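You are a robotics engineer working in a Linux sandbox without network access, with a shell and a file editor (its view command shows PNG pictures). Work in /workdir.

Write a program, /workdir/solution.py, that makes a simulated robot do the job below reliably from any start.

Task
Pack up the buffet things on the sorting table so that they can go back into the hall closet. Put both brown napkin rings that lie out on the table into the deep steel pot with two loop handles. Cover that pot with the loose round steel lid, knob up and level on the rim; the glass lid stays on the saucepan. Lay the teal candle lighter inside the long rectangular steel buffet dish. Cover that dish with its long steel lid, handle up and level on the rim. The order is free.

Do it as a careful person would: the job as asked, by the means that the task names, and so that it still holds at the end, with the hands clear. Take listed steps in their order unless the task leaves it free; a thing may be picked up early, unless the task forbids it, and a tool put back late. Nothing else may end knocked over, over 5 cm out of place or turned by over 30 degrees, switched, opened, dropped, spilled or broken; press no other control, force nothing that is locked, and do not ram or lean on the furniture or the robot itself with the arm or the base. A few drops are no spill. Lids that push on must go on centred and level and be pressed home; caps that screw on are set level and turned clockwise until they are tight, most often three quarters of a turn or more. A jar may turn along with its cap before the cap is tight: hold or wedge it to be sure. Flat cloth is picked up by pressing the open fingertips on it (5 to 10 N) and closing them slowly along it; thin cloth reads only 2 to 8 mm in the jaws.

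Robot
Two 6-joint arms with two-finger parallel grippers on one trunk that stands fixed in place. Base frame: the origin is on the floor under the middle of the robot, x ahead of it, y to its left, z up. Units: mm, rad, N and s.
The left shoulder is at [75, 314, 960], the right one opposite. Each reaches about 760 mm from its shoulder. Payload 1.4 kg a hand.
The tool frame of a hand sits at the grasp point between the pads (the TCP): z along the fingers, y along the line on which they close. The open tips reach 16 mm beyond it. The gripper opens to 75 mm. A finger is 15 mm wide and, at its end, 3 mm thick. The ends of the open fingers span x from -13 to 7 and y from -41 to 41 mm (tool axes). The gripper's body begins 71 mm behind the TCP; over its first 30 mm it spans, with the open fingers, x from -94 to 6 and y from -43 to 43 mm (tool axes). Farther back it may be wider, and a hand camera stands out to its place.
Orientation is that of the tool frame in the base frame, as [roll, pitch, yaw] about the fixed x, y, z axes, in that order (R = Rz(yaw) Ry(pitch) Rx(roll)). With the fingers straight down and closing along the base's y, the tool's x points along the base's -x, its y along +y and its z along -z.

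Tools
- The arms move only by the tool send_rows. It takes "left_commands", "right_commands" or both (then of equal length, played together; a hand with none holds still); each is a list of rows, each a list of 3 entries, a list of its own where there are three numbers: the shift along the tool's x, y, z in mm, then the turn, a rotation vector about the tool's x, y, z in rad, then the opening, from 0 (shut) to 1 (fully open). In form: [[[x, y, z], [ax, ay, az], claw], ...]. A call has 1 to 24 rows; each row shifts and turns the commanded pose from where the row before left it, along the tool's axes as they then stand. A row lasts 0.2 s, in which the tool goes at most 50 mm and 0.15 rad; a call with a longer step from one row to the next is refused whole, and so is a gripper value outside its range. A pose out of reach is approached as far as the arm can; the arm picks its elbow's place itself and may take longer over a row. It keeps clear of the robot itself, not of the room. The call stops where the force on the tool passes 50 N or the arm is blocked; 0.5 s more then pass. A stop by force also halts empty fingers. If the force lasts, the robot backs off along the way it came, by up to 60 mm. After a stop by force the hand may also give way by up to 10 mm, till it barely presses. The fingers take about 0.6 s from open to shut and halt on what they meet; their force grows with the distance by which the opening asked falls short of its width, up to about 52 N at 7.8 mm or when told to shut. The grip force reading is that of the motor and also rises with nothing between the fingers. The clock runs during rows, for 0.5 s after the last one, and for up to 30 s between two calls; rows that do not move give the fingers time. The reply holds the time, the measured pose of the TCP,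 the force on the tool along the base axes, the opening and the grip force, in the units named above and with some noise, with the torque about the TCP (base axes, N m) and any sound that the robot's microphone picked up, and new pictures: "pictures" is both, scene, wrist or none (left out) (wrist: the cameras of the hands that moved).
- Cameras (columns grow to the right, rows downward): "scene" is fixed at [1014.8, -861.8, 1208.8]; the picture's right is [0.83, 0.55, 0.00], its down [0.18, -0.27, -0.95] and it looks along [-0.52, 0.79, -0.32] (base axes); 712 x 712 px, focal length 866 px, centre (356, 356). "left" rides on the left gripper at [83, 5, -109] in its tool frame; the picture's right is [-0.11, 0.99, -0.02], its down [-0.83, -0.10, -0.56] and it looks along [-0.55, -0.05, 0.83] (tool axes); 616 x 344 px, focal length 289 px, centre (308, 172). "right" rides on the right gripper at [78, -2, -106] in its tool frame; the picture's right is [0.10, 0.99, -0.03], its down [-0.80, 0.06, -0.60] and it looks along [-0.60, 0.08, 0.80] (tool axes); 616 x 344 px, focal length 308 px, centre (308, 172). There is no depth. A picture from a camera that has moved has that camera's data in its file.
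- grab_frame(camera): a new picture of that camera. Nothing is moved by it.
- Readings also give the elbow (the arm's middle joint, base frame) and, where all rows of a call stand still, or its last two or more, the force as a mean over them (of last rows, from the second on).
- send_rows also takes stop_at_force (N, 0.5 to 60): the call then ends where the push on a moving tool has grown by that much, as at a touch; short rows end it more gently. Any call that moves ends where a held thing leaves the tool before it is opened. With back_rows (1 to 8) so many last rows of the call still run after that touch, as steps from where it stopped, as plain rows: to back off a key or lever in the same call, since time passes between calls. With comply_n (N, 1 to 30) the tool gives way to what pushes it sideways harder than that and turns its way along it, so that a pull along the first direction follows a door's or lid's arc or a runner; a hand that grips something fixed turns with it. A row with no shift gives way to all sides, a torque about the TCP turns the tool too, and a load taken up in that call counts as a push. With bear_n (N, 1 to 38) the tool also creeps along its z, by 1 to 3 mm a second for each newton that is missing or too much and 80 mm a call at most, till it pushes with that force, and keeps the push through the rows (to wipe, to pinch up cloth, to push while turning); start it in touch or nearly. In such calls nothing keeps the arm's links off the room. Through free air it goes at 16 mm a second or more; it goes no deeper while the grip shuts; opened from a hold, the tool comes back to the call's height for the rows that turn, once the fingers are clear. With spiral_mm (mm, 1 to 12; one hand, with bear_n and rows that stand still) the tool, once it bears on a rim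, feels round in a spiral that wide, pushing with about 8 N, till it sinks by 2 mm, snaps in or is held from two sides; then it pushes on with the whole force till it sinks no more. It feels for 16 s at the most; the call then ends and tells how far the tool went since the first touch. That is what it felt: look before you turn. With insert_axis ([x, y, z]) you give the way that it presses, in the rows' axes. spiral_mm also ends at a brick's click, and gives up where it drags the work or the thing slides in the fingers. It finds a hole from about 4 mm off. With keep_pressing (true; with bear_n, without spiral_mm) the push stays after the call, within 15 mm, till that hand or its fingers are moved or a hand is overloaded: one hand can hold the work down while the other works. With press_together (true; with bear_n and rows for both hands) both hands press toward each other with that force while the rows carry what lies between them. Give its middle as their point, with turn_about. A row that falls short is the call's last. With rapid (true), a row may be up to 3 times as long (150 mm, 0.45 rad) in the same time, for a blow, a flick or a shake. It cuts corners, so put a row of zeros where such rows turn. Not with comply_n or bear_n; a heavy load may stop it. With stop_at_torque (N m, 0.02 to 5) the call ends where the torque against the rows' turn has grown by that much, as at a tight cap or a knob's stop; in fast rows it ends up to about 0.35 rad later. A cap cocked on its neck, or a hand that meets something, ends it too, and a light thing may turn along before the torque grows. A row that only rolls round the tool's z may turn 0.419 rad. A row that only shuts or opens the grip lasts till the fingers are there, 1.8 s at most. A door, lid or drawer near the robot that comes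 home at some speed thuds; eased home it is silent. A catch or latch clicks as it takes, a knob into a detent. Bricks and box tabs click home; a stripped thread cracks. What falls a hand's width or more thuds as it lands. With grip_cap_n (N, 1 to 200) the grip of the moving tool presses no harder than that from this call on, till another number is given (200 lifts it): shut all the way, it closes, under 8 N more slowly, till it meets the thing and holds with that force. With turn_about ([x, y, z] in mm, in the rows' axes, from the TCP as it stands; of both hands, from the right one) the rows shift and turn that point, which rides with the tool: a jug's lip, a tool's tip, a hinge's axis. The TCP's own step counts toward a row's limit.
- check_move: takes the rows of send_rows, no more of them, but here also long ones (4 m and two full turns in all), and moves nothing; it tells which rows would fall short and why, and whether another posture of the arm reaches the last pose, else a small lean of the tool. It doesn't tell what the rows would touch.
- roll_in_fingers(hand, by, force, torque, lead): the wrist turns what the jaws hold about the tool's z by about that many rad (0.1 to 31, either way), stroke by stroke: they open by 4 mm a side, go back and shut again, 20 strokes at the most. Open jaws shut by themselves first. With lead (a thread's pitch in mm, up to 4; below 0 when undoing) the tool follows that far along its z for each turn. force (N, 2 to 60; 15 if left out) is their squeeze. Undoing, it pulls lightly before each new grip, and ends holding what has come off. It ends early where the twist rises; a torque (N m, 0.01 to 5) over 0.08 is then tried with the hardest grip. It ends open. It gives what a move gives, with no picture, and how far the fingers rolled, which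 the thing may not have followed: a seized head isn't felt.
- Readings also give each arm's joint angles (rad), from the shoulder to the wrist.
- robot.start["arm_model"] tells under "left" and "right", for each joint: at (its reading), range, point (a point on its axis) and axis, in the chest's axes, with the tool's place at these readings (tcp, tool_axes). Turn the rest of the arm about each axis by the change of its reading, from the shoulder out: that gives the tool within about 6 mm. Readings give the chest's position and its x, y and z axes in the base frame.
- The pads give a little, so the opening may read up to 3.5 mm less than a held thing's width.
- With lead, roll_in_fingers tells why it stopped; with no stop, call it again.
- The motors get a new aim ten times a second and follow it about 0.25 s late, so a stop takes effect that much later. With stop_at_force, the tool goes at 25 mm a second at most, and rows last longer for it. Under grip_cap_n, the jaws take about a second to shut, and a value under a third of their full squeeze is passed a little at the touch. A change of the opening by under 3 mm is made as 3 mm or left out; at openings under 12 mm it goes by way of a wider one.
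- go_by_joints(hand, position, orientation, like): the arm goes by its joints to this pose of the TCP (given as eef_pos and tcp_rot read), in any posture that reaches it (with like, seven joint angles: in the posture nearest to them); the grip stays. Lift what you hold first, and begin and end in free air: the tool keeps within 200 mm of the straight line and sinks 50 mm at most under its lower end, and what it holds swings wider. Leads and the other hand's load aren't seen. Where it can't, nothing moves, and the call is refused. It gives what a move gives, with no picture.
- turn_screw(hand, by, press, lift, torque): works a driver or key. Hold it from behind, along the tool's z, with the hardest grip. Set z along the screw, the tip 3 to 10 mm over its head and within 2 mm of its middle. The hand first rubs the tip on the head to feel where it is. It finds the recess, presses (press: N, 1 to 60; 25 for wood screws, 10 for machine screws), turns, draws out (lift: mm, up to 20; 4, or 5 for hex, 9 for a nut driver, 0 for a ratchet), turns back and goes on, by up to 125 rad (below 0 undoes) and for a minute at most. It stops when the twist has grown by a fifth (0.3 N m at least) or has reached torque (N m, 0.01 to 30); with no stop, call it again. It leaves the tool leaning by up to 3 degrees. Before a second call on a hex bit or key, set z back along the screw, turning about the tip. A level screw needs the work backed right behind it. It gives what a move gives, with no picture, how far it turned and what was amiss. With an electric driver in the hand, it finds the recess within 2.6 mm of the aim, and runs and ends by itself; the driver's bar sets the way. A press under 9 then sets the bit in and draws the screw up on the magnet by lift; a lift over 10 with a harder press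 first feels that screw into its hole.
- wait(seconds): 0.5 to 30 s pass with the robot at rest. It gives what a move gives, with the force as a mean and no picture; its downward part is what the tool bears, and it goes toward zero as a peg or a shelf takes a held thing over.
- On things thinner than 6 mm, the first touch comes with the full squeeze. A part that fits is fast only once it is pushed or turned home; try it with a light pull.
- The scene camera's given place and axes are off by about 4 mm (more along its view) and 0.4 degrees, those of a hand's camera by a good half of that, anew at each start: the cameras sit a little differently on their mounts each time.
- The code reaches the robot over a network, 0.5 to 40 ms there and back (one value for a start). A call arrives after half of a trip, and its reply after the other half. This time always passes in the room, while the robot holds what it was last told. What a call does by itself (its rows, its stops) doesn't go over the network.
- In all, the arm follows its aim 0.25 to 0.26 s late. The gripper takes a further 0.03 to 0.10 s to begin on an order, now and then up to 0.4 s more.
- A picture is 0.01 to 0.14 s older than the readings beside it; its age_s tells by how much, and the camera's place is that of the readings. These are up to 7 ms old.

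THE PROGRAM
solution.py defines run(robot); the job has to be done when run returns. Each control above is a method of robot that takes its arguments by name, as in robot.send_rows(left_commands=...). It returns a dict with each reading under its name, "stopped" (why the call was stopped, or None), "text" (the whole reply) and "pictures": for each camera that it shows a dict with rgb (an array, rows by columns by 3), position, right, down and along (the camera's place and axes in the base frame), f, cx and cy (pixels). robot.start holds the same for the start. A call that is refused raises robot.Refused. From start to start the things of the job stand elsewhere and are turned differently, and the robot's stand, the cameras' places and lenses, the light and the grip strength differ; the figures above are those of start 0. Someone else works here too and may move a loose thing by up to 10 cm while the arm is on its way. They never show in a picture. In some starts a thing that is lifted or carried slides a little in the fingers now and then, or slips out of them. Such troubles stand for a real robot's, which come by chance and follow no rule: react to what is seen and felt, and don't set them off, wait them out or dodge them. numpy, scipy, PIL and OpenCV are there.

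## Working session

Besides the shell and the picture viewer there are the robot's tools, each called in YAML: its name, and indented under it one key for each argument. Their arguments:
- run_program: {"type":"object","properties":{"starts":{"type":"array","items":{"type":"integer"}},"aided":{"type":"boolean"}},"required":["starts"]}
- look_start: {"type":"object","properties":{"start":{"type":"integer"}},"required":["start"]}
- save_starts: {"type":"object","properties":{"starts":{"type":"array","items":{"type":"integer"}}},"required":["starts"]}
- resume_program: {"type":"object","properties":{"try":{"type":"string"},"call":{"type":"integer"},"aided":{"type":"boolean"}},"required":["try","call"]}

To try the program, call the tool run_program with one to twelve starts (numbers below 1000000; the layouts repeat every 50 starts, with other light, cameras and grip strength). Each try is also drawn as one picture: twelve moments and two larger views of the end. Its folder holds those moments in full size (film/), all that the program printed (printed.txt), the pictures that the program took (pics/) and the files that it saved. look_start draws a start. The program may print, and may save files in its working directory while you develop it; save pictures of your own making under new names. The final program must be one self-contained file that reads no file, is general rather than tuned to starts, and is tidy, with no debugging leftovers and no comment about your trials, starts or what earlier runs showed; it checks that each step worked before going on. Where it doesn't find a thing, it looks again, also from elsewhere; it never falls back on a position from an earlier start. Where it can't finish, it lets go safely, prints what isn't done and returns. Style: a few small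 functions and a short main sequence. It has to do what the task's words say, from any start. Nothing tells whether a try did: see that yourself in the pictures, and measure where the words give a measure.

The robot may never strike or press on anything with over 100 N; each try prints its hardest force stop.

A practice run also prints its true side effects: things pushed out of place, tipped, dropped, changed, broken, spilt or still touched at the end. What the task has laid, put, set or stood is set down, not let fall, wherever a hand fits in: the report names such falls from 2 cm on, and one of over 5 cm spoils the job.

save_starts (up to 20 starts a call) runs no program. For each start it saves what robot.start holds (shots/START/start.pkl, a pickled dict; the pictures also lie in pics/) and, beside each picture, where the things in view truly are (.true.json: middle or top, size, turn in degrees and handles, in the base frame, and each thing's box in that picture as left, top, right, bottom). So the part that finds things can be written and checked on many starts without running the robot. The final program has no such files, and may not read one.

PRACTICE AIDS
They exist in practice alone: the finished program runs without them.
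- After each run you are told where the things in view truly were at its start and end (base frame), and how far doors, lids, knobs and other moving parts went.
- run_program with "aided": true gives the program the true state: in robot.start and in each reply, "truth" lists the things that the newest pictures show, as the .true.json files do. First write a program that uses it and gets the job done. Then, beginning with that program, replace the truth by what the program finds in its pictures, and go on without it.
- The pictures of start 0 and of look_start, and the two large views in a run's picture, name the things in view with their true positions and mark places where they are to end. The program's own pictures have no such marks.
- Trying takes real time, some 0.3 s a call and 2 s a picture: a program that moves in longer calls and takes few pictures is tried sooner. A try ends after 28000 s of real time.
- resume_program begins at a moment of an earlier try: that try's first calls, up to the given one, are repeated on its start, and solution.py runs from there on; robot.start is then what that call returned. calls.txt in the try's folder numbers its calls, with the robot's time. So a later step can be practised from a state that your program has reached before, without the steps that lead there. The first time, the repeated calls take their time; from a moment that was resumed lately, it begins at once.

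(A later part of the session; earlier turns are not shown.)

```bash
cd /workdir && cat src/p4.py
```

```text
# ---------------------------------------------------------------- the job

OTHER = {"left": "right", "right": "left"}
CONTENTS, LIDS = ("ring 1", "ring 2", "lighter"), ("dish lid", "pot lid")
ATTEMPTS = 7
HANDLED = np.array([2, 2, 2, 2 * DEG, 2 * DEG, 2 * DEG])


def view(worker, points):
    """Brings the nearer hand's camera over these points, and returns that hand."""
    hand = "left" if points[:, 1].mean() > 0 else "right"
    worker.travel(OTHER[hand], REST)
    worker.travel(hand, worker.planner.viewpoint(worker.open_views[hand], points))
    return hand


def confirm(worker, name):
    """Has a close look at a thing; it counts as lost unless it shows."""
    world, points = worker.world, worker.world.shapes[name].edges[::7, :3]
    for _ in range(3):
        hand = view(worker, placed(world.pose(name), np.vstack([points, points * [-1, -1, 1]])))
        try:
            if worker.look([hand, "scene"], name):
                worker.planner.note_free(placed(world.pose(name), world.shapes[name].foot))
                return
        except Moved:
            continue
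        except Mishap:
            break
    world.lost.add(name)


def within_reach(hand, count=50000):
    """Random poses flat on the table within a hand's reach."""
    out, angle = np.sqrt(RNG.uniform(290 ** 2, 740 ** 2, count)), RNG.uniform(-0.8, 0.8, count)
    return rigid(*ROOT[hand][:2], rz=angle) @ rigid(out, rz=RNG.uniform(-np.pi, np.pi, count))


def fallen_from(pose, count=50000):
    """Random poses in which a thing may have come to lie on or against others."""
    x, y, rx, ry, turn = RNG.standard_normal((5, count)) * RNG.uniform(0, 1, count) * [[50], [50], [0.3], [0.3], [0.3]]
    height = RNG.uniform(0, 1, count) * pose[2, 3]
    return rigid(pose[0, 3] + x, pose[1, 3] + y, height, rx, ry) @ rigid(rz=heading(pose) + turn)


def sightings(worker):
    """Finds of the lost things, picture by picture: where they left a hand, from afar, then along the table."""
    world = worker.world

    def scan(picture, hands):
        return [find for hand in hands for name in sorted(world.lost)
                for shape in SHAPES[name][:1 + (name in worker.left_at or worker.surveys > 1)]
                for find in world.discover(picture, name, shape, within_reach(hand))]

    for name in sorted(world.lost & set(worker.left_at)):
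        pose = inv(world.pose("table")) @ worker.left_at[name]
        under = world.pose("table") @ rigid(*pose[:2, 3], rz=heading(pose))
        hand = view(worker, placed(under, 1.3 * world.shapes[name].edges[::5, :3]))
        picture = worker.picture(hand)
        yield scan(picture, [hand])
        if name in world.lost and "ring" not in name:
            yield world.discover(picture, name, SHAPES[name][0], fallen_from(pose), ASKEW, 8)
    yield scan(worker.picture("scene"), SIDE)
    for y in np.array([100, 280, 460, -100, -280, -460]) + RNG.uniform(-50, 50):
        hand = view(worker, placed(world.pose("table"), grid([400, 560, 720], [y - 130, y, y + 130], 0)))
        yield scan(worker.picture(hand), [hand])


def follow_up(worker, finds, least, tried):
    """Has a close look at the finds that are worth it, the best first; containers are hard to mistake."""
    world = worker.world

    def worth(find):
        return find.score + 0.1 * (find.name in CONTAINER.values())

    for find in sorted(finds, key=worth, reverse=True):
        places = tried.setdefault(find.name, [])
        if find.name in world.lost and worth(find) >= least and len(places) < 4:
            room, place = world.accept(find), world.pose(find.name)[:3, 3]
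            if room and all(norm(place - other) > 25 for other in places):
                TRACE("find", find.name, find.eye.camera, round(find.score, 2), place, find.spread is ASKEW, find.shape is ROLLED_RING)  #DEV
                places.append(place)
                confirm(worker, find.name)
            else:
                world.lost.add(find.name)


def survey(worker):
    """Looks for the lost things; plain finds are followed up at once, faint ones last."""
    finds, tried = [], {}
    worker.surveys += 1
    for new in sightings(worker):
        finds += new
        follow_up(worker, new, PLAIN, tried)
        if not worker.world.lost:
            return
    follow_up(worker, finds, FAINT, tried)
    for hand in SIDE if worker.world.lost else ():
        worker.world.loosen(hand, 0.3 * JOINT_ERROR)


def locate(worker, name):
    """Makes sure where a thing and its container are."""
    world, container = worker.world, CONTAINER[name]
    if not world.lost & {name, container}:
        if norm((world.pose(name) - world.pose(container))[:2, 3]) > 90:
            confirm(worker, container)
        confirm(worker, name)
    if world.lost & {name, container}:
        survey(worker)
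    for missing in world.lost & {name, container}:
        raise Mishap(f"the {missing} can't be found")


def is_in_place(world, name, slack):
    """Whether a thing lies inside its container, or a lid centred and level on the rim."""
    container = world.shapes[CONTAINER[name]]
    pose, rim = inv(world.pose(CONTAINER[name])) @ world.pose(name), container.edges[0, 2]
    TRACE("placed", name, np.round(pose[:3, 3], 1), "tilt %.1f yaw %.1f" % (np.arccos(min(1, pose[2, 2])) / DEG, heading(pose) / DEG))  #DEV
    if "lid" not in name:
        points = placed(pose, world.shapes[name].edges[:, :3])
        return points[:, 2].max() < rim - 10 and container.distance(points, filled=True).max() < 0
    faults = [norm(pose[:2, 3]) / 5.5, abs(pose[2, 3] - rim) / 6, norm(pose[:2, 2]) / (2.9 * DEG),
              abs(pose[1, 0]) / (2 * DEG) if name == "dish lid" else 0]
    return max(faults) < slack


def pick(worker, hand, name):
    """Comes down on a thing, with a look at each stage, grips it and lifts it."""
    world, (grip, _) = worker.world, worker.planner.transfer(hand, name)

    def above(height):
        return rigid(z=height) @ world.pose(name) @ grip

    x, y, _ = world.pose(CONTAINER[name])[:3, 3] - ROOT[OTHER[hand]]
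    worker.travel(OTHER[hand], WATCHING + [np.arctan2(y, x), 0, 0, 0, 0, 0])
    worker.claw[hand] = HANDLING[world.shapes[name]].opening
    worker.travel(hand, inverse(hand, above(30))[0], short_by=60)
    worker.look([hand, OTHER[hand], "scene"], name)
    worker.travel(hand, inverse(hand, above(30))[0], stride=18)
    worker.look([hand, "scene"], name)
    worker.reach(hand, above(22), within=3)
    worker.reach(hand, above(0), within=2.5)
    worker.look([hand, "scene"], name)
    worker.taken_from = world.pose(name)
    world.put(name, hand, world.pose(name), HANDLED * (1 if "lid" in name else 3))
    worker.set_claw(hand, 0)
    worker.rise(hand, 35)
    worker.look([hand, OTHER[hand], "scene"], CONTAINER[name], name)


def centre_pot_lid(worker, hand, above):
    """Dips one side of the lid's skirt into the pot, slides it up to the wall and levels the lid."""
    rim = rigid(*worker.world.pose("pot")[:3, 3], rz=worker.world.posture(hand)[0]) @ rigid(0, 80, 122)

    def tipped(aside, height, tilt):
        return rim @ rigid(0, aside, height, rx=-tilt * DEG) @ inv(rim) @ above(-4)

    worker.reach(hand, tipped(-4, 12, 6), within=3)
    worker.reach(hand, tipped(-4, -2, 6))
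    worker.reach(hand, tipped(3, -3, 6), stride=3)
    worker.reach(hand, tipped(4, -3, 0), stride=5)


def let_go(worker, hand, name, carrier, pose):
    """Opens the hand round a thing that has come to rest at about this pose."""
    worker.relax(hand)
    worker.left_at[name] = rigid(z=15) @ pose
    worker.world.put(name, carrier, pose, HANDLED * ([3, 3, 1, 1, 1, 1] if "lid" in name else [5, 5, 1, 1, 1, 4]))
    worker.set_claw(hand, worker.world.opening[hand] + (32 if "lid" in name else 14))


def put_down(worker, hand, name):
    """Carries the held thing over its container, looks at both and sets it down."""
    world, container, cameras = worker.world, CONTAINER[name], [hand, OTHER[hand], "scene"]
    level = HANDLING[world.shapes[name]].level

    def above(height):
        return rigid(z=level + height) @ world.pose(container) @ seat @ inv(world.pose(name)) @ world.pose(hand)

    _, seat = worker.planner.transfer(hand, name)
    depth = world.shapes[container].edges[0, 2] - level - seat[2, 3]
    worker.travel(hand, inverse(hand, above(22))[0], stride=25, short_by=max(depth, 30))
    worker.look(cameras, container, name)
    _, seat = worker.planner.transfer(hand, name)
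    worker.travel(hand, inverse(hand, above(22))[0], stride=12)
    if "lid" in name:
        worker.look(cameras, container, name)
    if name == "pot lid":
        centre_pot_lid(worker, hand, above)
    else:
        worker.reach(hand, above(12), within=2.5 if "lid" in name else 6)
        worker.reach(hand, above(-2))
    if (world.pose(hand) - above(0))[2, 3] > 18:
        raise Mishap(f"the {name} was held up on its way down")
    world.loosen(container, 1.5 * NUDGE)
    let_go(worker, hand, name, container, world.pose(container) @ rigid(*seat[:2, 3], level, rz=heading(seat)))


def withdraw(worker, hand):
    """Sets a held thing back where it was taken from, and takes the hand clear."""
    world = worker.world
    for name in world.known(hand):
        tool = worker.taken_from @ inv(world.pose(name)) @ world.pose(hand)
        worker.travel(hand, inverse(hand, rigid(z=25) @ tool)[0], stride=20)
        worker.reach(hand, rigid(z=-2) @ tool, within=4)
        let_go(worker, hand, name, "table", worker.taken_from)
    if world.pose(hand)[2, 3] < world.pose("table")[2, 3] + 190:
        worker.rise(hand, 35)
    worker.travel(hand, REST)
    worker.set_claw(hand, OPEN)


def clear_hands(worker):
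    for hand in SIDE:
        for _ in range(3):
            with reporting("Drawing back"):
                if worker.claw[hand] < OPEN:
                    withdraw(worker, hand)
                worker.travel(hand, REST)
                break


def carry(worker, name):
    """Takes a thing to its container; once it is held, a neighbour that moves only changes the way."""
    world = worker.world
    hand = "left" if (world.pose(name) + world.pose(CONTAINER[name]))[1, 3] > 0 else "right"
    with contextlib.suppress(Moved):
        pick(worker, hand, name)
    for _ in range(4):
        with contextlib.suppress(Moved):
            if name in world.known(hand):
                put_down(worker, hand, name)


def put_away(worker, name):
    """Gets a thing into or onto its container and checks it there; tells whether that worked."""
    world = worker.world
    for attempt in range(ATTEMPTS + 1):
        worker.least_fit = FAINT - 0.03 * attempt
        with reporting(name):
            locate(worker, name)
            if is_in_place(world, name, slack=1 if attempt < 3 else 1.4):
                world.put(name, CONTAINER[name], world.pose(name), HANDLED)
                return True
            if attempt < ATTEMPTS:
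                carry(worker, name)
        clear_hands(worker)
    return False


def get_ready(worker):
    """Lifts the hands and finds the things."""
    for hand in SIDE:
        with reporting("Lifting a hand"):
            worker.follow(hand, [inverse(hand, rigid(-30, 0, 120) @ worker.world.pose(hand))[0], REST], 36)
    while worker.world.lost and worker.surveys < 3:
        with reporting("Looking round"):
            survey(worker)


def run(robot):
    worker = Worker(robot)
    get_ready(worker)
    undone = [name for name in CONTENTS + LIDS if not put_away(worker, name)]
    undone += [lid for lid in LIDS if lid not in undone and not put_away(worker, lid)]  # do they still sit well?
    clear_hands(worker)
    print("Not done: " + ", ".join(undone) if undone else "All packed.")
```

View /workdir/runs/019_start34/film.png

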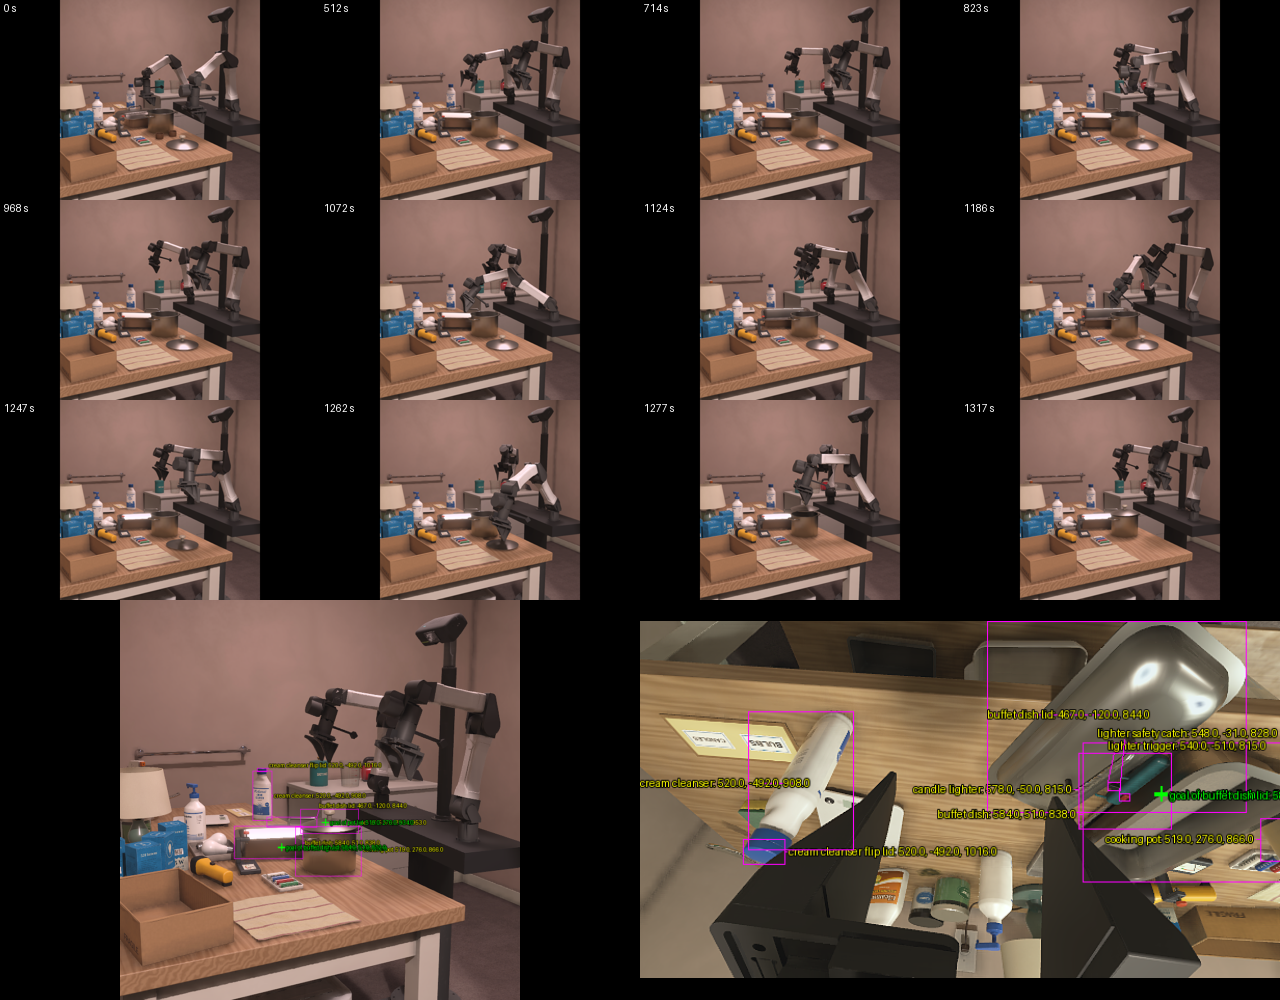

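```bash
cd /workdir && cat dev/lib.py | head -80; cat > dev/mont.py <<'EOF'
import sys, glob
from PIL import Image, ImageDraw
run=sys.argv[1]
names=sys.argv[2:]
ims=[]
for n in names:
    im=Image.open(f'/workdir/runs/{run}/pics/{n}.png').convert('RGB')
    if 'scene' in n: im=im.crop((48,300,664,644))
    ImageDraw.Draw(im).text((4,4),n,fill=(255,255,0))
    ims.append(im)
W=616;H=344;c=3 if len(ims)>4 else 2
r=(len(ims)+c-1)//c
M=Image.new('RGB',(W*c,H*r))
for i,im in enumerate(ims): M.paste(im,(i%c*W,i//c*H))
M.save('/workdir/dev/m1.png')
EOF
python dev/mont.py 019_start34 000_scene 000_left 000_right 010_left 015_left 018_left 021_left 026_left 030_left 033_left 038_right 041_right
```

```text
import sys,glob,pickle,time,numpy as np
sys.path.insert(0,'/workdir/dev')
from v import files
from mont import mont
from PIL import Image
TRACE=true_error=lambda *a:None
exec(''.join(open(f'/workdir/src/p{i}.py').read() for i in (1,2,3,4)))
np.set_printoptions(precision=2,suppress=True,linewidth=200)
def runs(pattern):
    for run in sorted(glob.glob('/workdir/runs/'+pattern)):
        try: LOG,_=pickle.load(open(run+'/log.pkl','rb'))
        except FileNotFoundError: continue
        yield run,LOG,files(run,LOG)
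def frame(LOG,M,k):
    cam=list(LOG[k][2]['pictures'])[0]
    return cam,dict(LOG[k][2]['pictures'][cam],rgb=np.array(Image.open(M[k][0]).convert('RGB')))
def world_of(snapshot):
    w=World.__new__(World);w.__dict__=copy.deepcopy(snapshot);w.shapes={n:s[w.__dict__.get('shapes',{}).get(n,0)] for n,s in SHAPES.items()};return w
```

View /workdir/dev/m1.png

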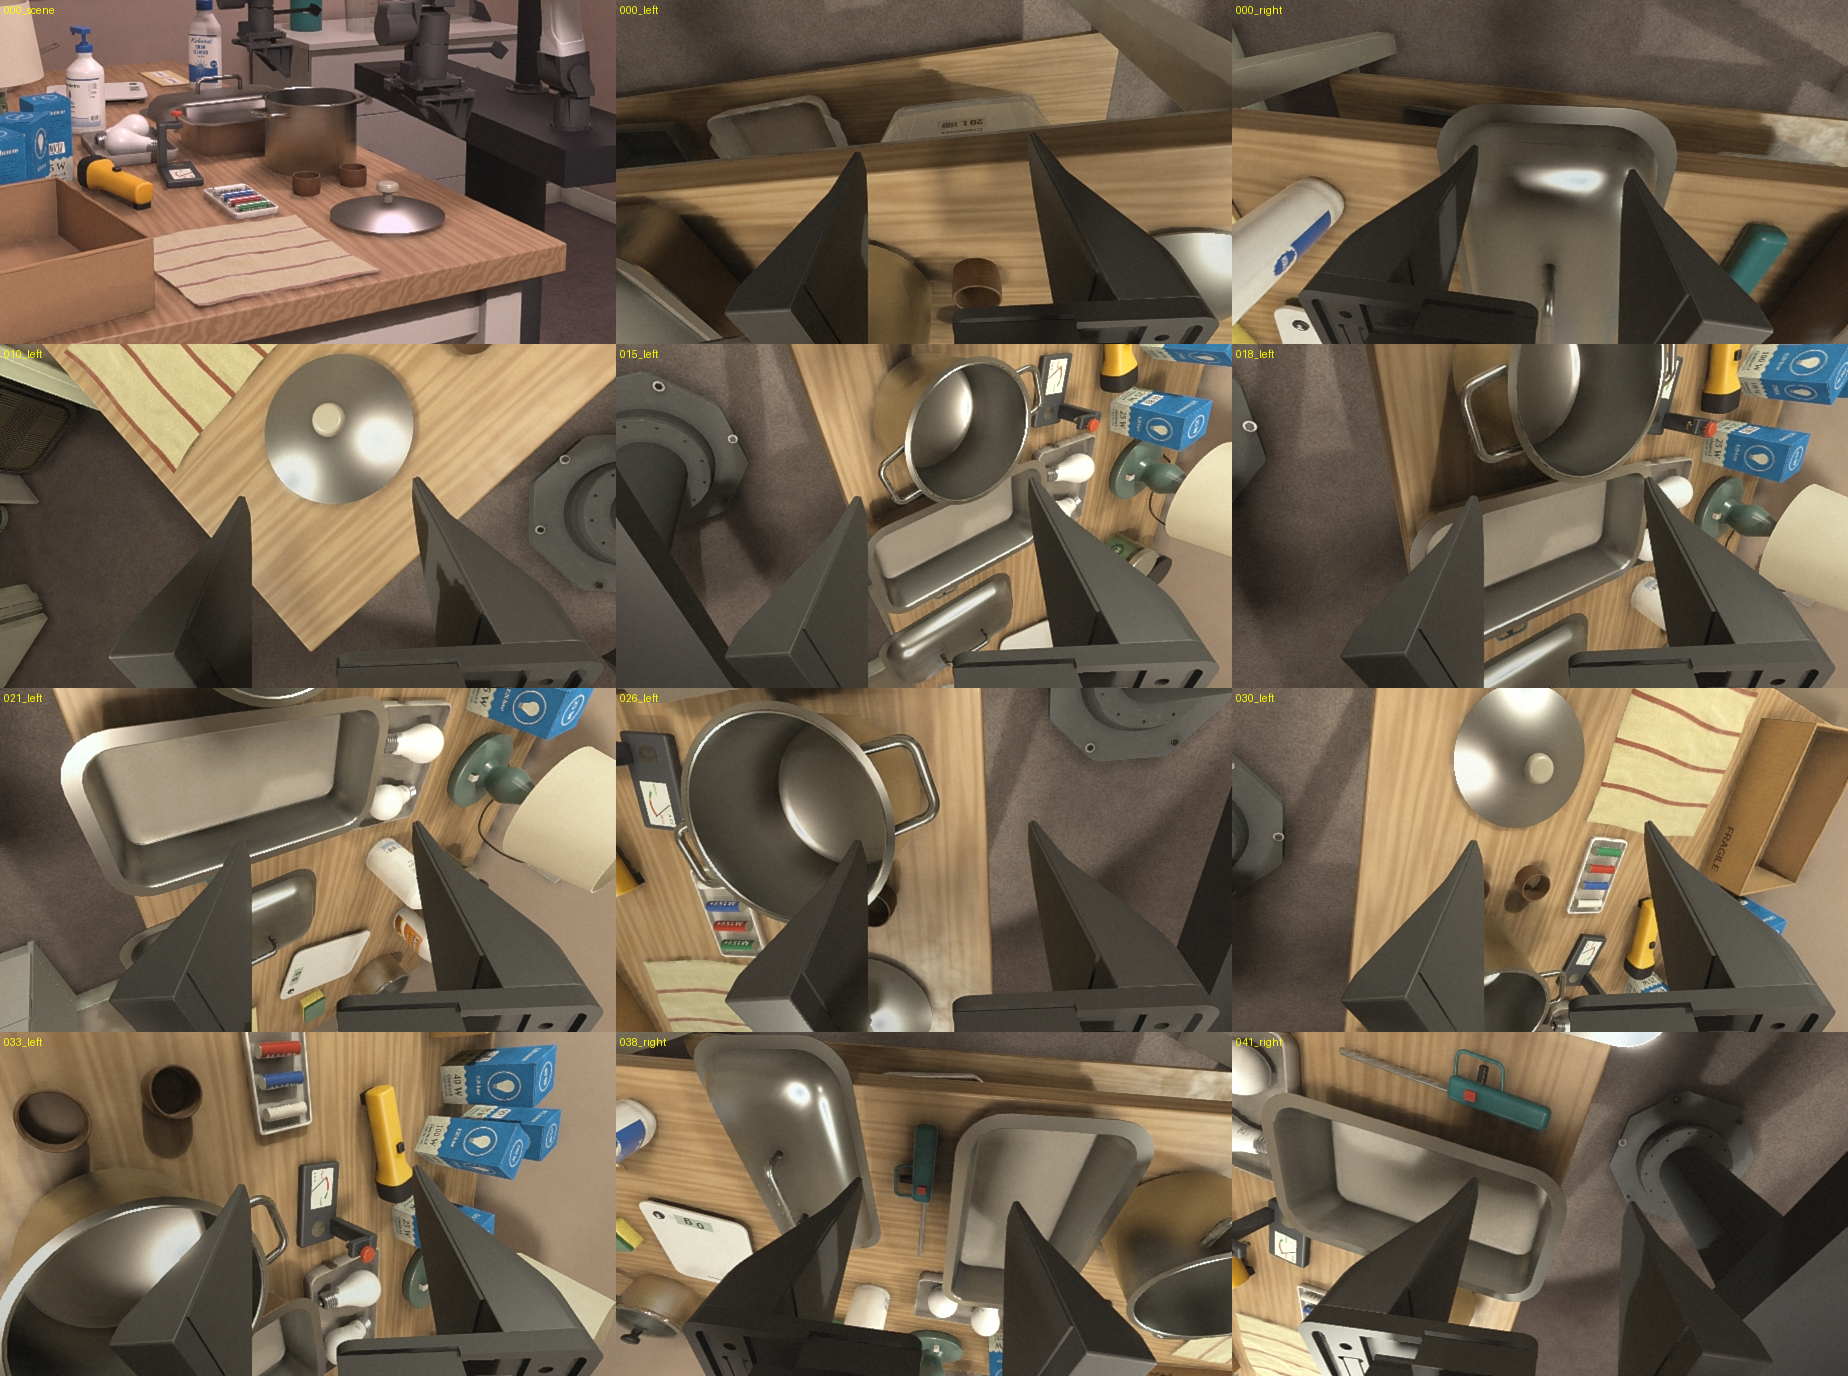

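```bash
cd /workdir/dev && mv mont.py pics.py && grep -n "mont(" *.py | head -20; ls __pycache__ | head -30
```

```text
ab2.py:18:mont(ims,3,'/workdir/dev/m1.png',.8,labs)
am.py:17:mont(ims,3,'/workdir/dev/m1.png',.7,labs)
fb.py:27:if ims: mont([i[1] for i in ims],3,'/workdir/dev/m2.png',.8,[i[2] for i in ims])
hand.py:13:mont(ims,2,'dev/m1.png')
ov.py:20:mont(ims,2,'dev/m1.png')
ov2.py:9:mont(ims,3,'dev/m1.png')
t1.py:21:mont(ims[:12],3,'dev/m1.png')
t6.py:17:mont(ims[:15],5,'/workdir/dev/m1.png',1,lab[:15])
v.py:32:    mont([f[0] for f in F],3,'/workdir/dev/m1.png',.8,[f[1] for f in F])
z.py:12:mont(ims,3,'/workdir/dev/m1.png',1,lab)ls: cannot access '__pycache__': No such file or directory
```

```bash
cd /workdir && python dev/pics.py 019_start34 046_right 050_right 055_right 157_right 161_right 165_right 170_right 174_right 185_right 188_right 192_right 196_right
```

```text
(no output)
```

View /workdir/dev/m1.png

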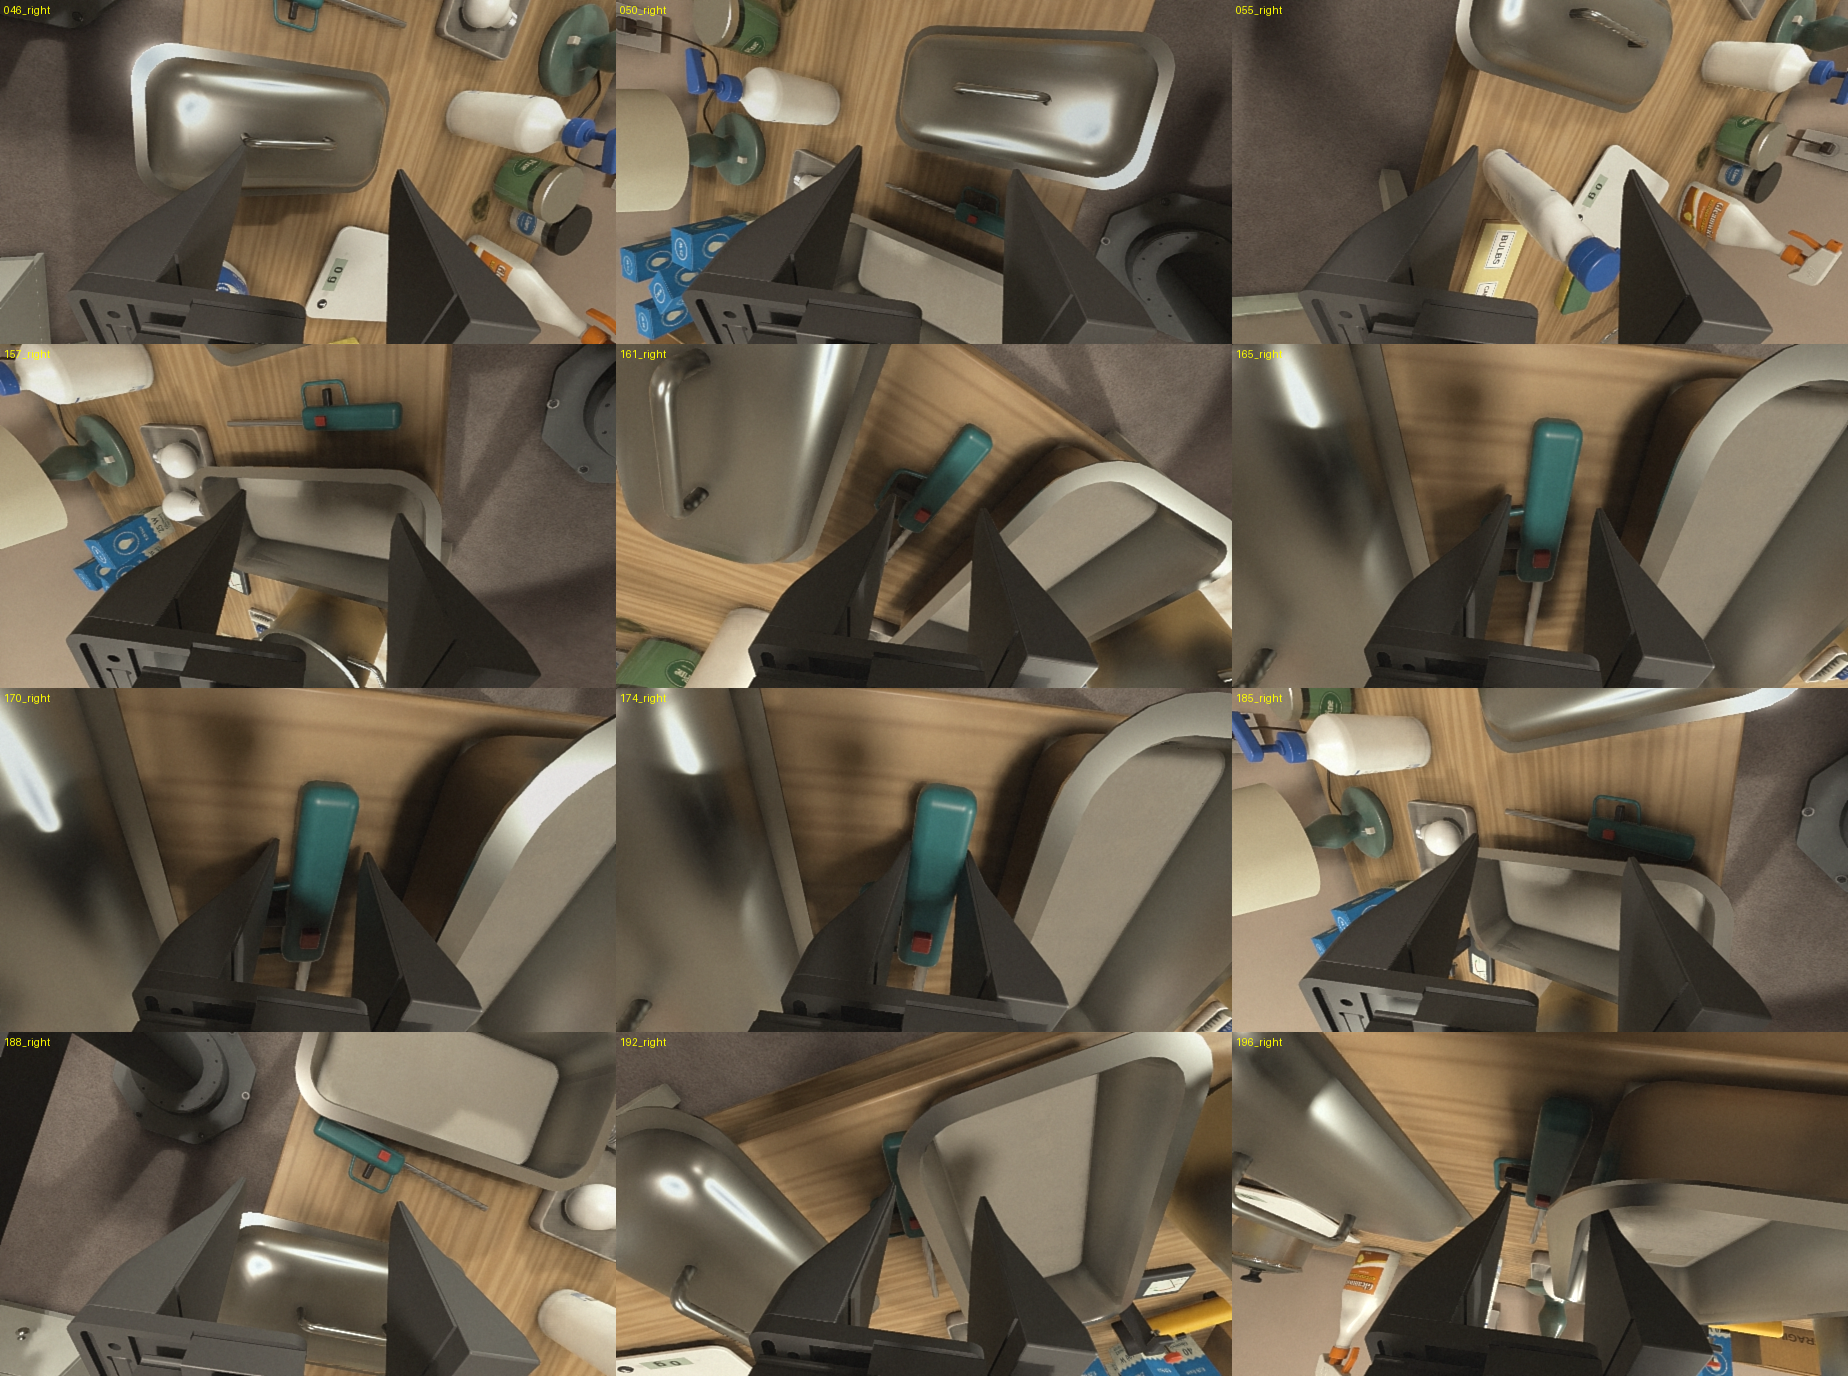

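```bash
cd /workdir && cat > dev/mont.py <<'EOF'
from PIL import Image, ImageDraw
import numpy as np
def mont(ims, cols, path, scale=1, labels=None):
    ims=[Image.open(i).convert('RGB') if isinstance(i,str) else (Image.fromarray(np.asarray(i).astype('uint8')) if not isinstance(i,Image.Image) else i) for i in ims]
    ims=[i.resize((int(i.width*scale),int(i.height*scale))) for i in ims]
    W=max(i.width for i in ims); rows=[ims[k:k+cols] for k in range(0,len(ims),cols)]
    Hs=[max(i.height for i in r) for r in rows]
    M=Image.new('RGB',(W*cols,sum(Hs)))
    for k,i in enumerate(ims):
        at=(k%cols*W,sum(Hs[:k//cols])); M.paste(i,at)
        if labels: ImageDraw.Draw(M).text((at[0]+4,at[1]+4),str(labels[k]),fill=(255,255,0))
    M.save(path)
EOF
python dev/pics.py 019_start34 193_left 197_scene 203_right 204_scene 209_right 210_left 213_right 214_left 217_right 218_left 232_left 236_right; sed -n 165,250p runs/019_start34/calls.txt | tr '\n' ';'
```

```text
165 322.7 s send_rows;166 322.7 s grab_frame;167 322.8 s grab_frame;168 327.0 s send_rows;169 330.4 s send_rows;170 330.4 s grab_frame;171 330.5 s grab_frame;172 330.5 s grab_frame;173 336.9 s send_rows;174 336.9 s grab_frame;175 336.9 s grab_frame;176 339.9 s send_rows;177 341.3 s send_rows;178 342.6 s send_rows;179 344.3 s send_rows;180 345.6 s send_rows;181 345.6 s grab_frame;182 345.7 s grab_frame;183 352.5 s send_rows;184 354.5 s send_rows;185 356.0 s send_rows;186 357.5 s send_rows;187 357.5 s grab_frame;188 357.6 s grab_frame;189 357.6 s grab_frame;190 364.7 s send_rows;191 364.7 s grab_frame;192 364.8 s grab_frame;193 364.9 s grab_frame;194 368.3 s send_rows;195 368.3 s grab_frame;196 368.3 s grab_frame;197 368.4 s grab_frame;198 373.0 s send_rows;199 378.7 s send_rows;200 380.6 s send_rows;201 382.4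 s send_rows;202 384.1 s send_rows;203 385.5 s send_rows;204 386.8 s send_rows;205 388.7 s send_rows;206 392.9 s send_rows;207 394.2 s send_rows;208 397.1 s send_rows;209 397.1 s grab_frame;210 397.1 s grab_frame;211 401.9 s send_rows;212 406.6 s send_rows;213 406.6 s grab_frame;214 406.7 s grab_frame;215 409.4 s send_rows;216 415.0 s send_rows;217 417.1 s send_rows;218 417.1 s grab_frame;219 417.2 s grab_frame;220 421.4 s send_rows;221 426.2 s send_rows;222 426.2 s grab_frame;223 426.2 s grab_frame;224 426.3 s grab_frame;225 430.4 s send_rows;226 430.4 s grab_frame;227 430.5 s grab_frame;228 433.0 s send_rows;229 434.3 s send_rows;230 436.0 s send_rows;231 436.0 s grab_frame;232 436.1 s grab_frame;233 443.0 s send_rows;234 444.9 s send_rows;235 446.6 s send_rows;236 448.3 s send_rows;237 448.3 s grab_frame;238 448.4 s grab_frame;239 448.4 s grab_frame;240 458.3 s send_rows;241 458.3 s grab_frame;242 458.4 s grab_frame;243 458.5 s grab_frame;244 465.3 s send_rows;245 467.5 s send_rows;246 469.4 s send_rows;247 471.1 s send_rows;248 472.6 s send_rows;249 473.9 s send_rows;250 475.4 s send_rows;
```

View /workdir/dev/m1.png

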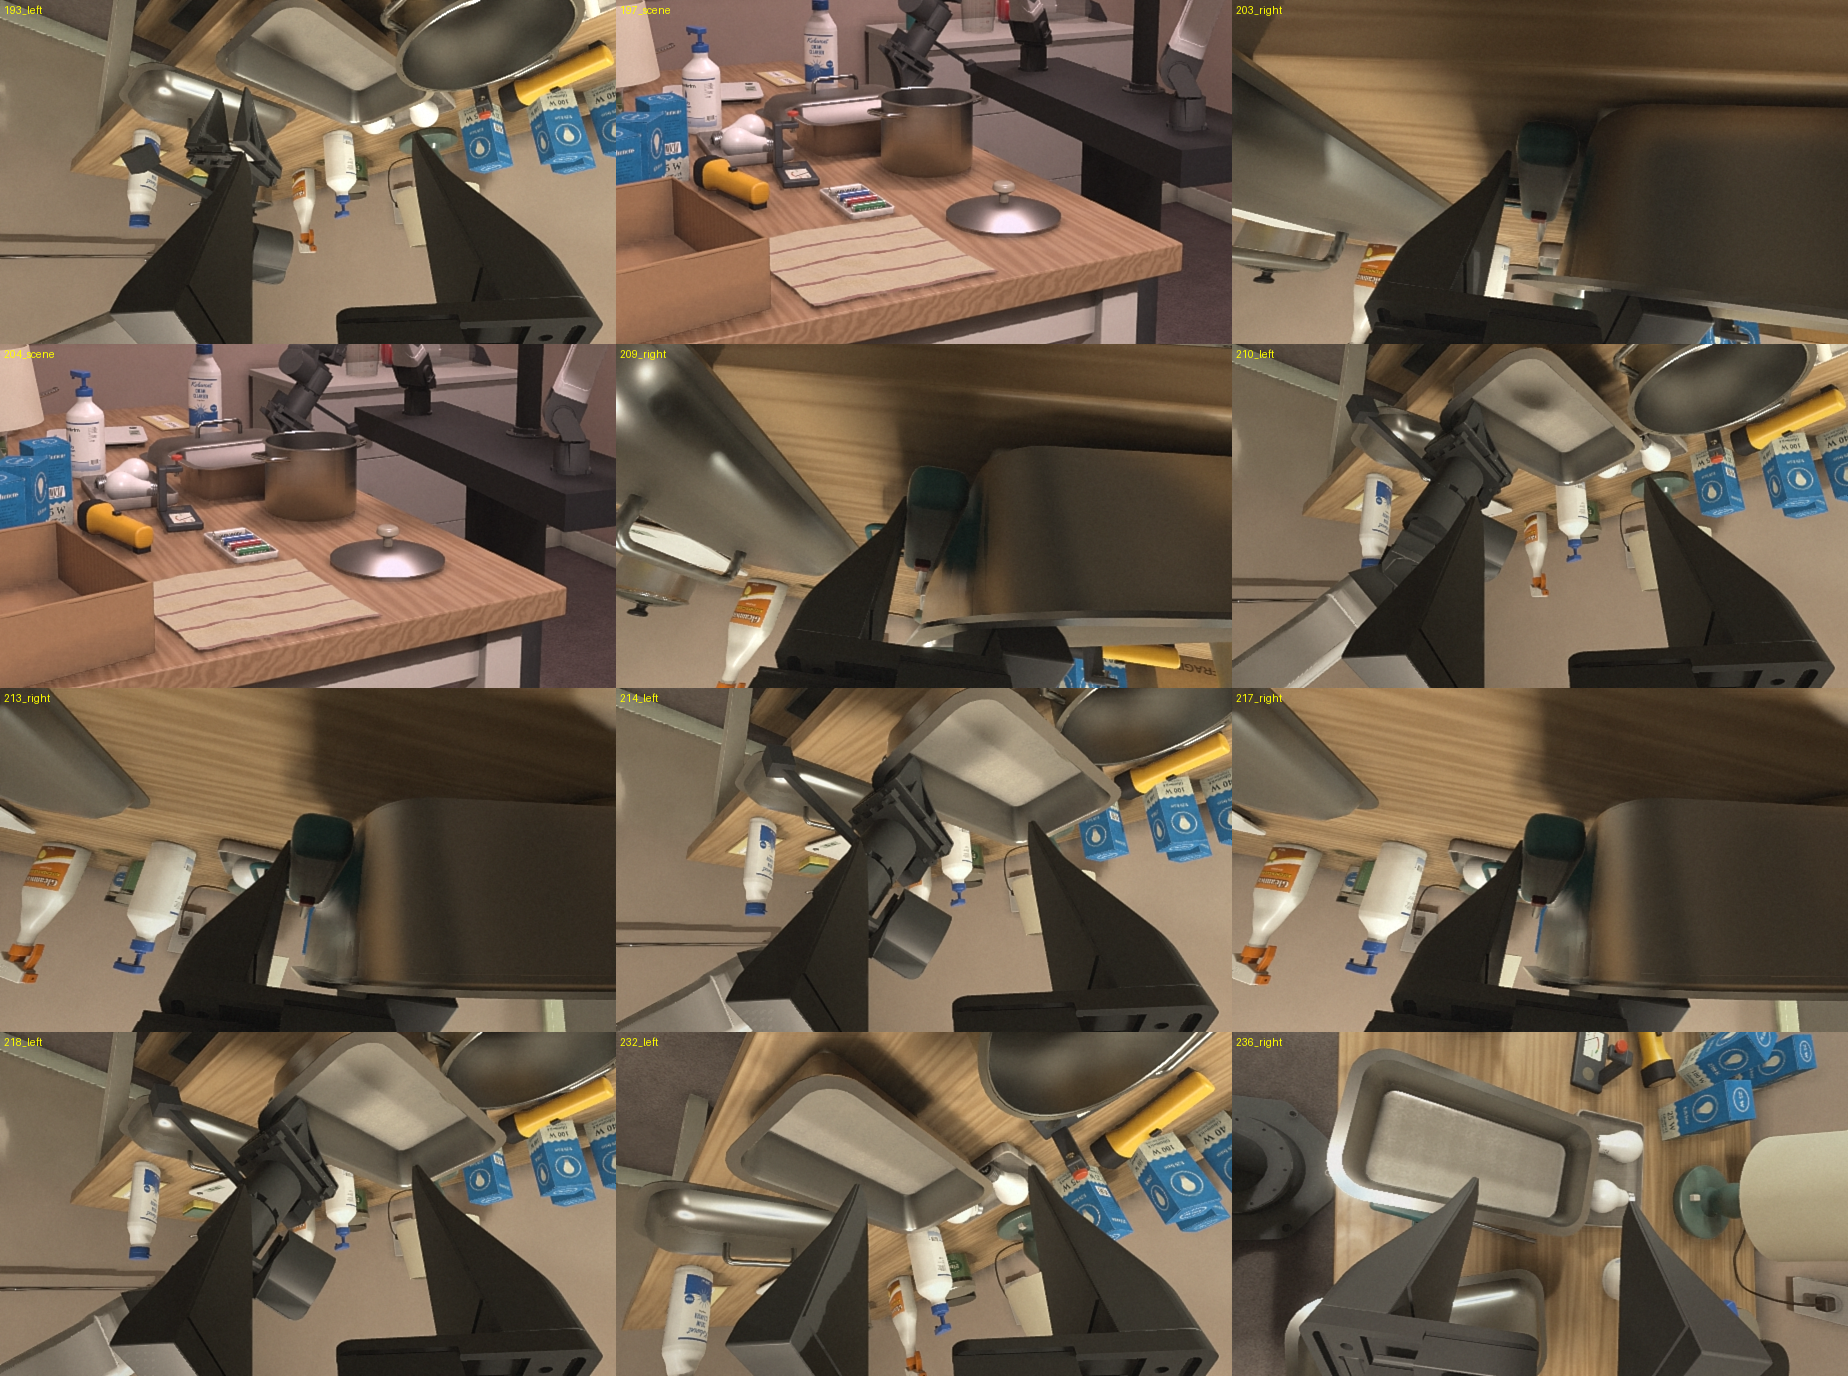

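```bash
cd /workdir && python dev/pics.py 019_start34 241_right 249_right 260_right 265_left 280_left 284_right 287_right 290_right 293_right 296_right 299_right 304_left 307_left 311_left 320_left
```

```text
(no output)
```

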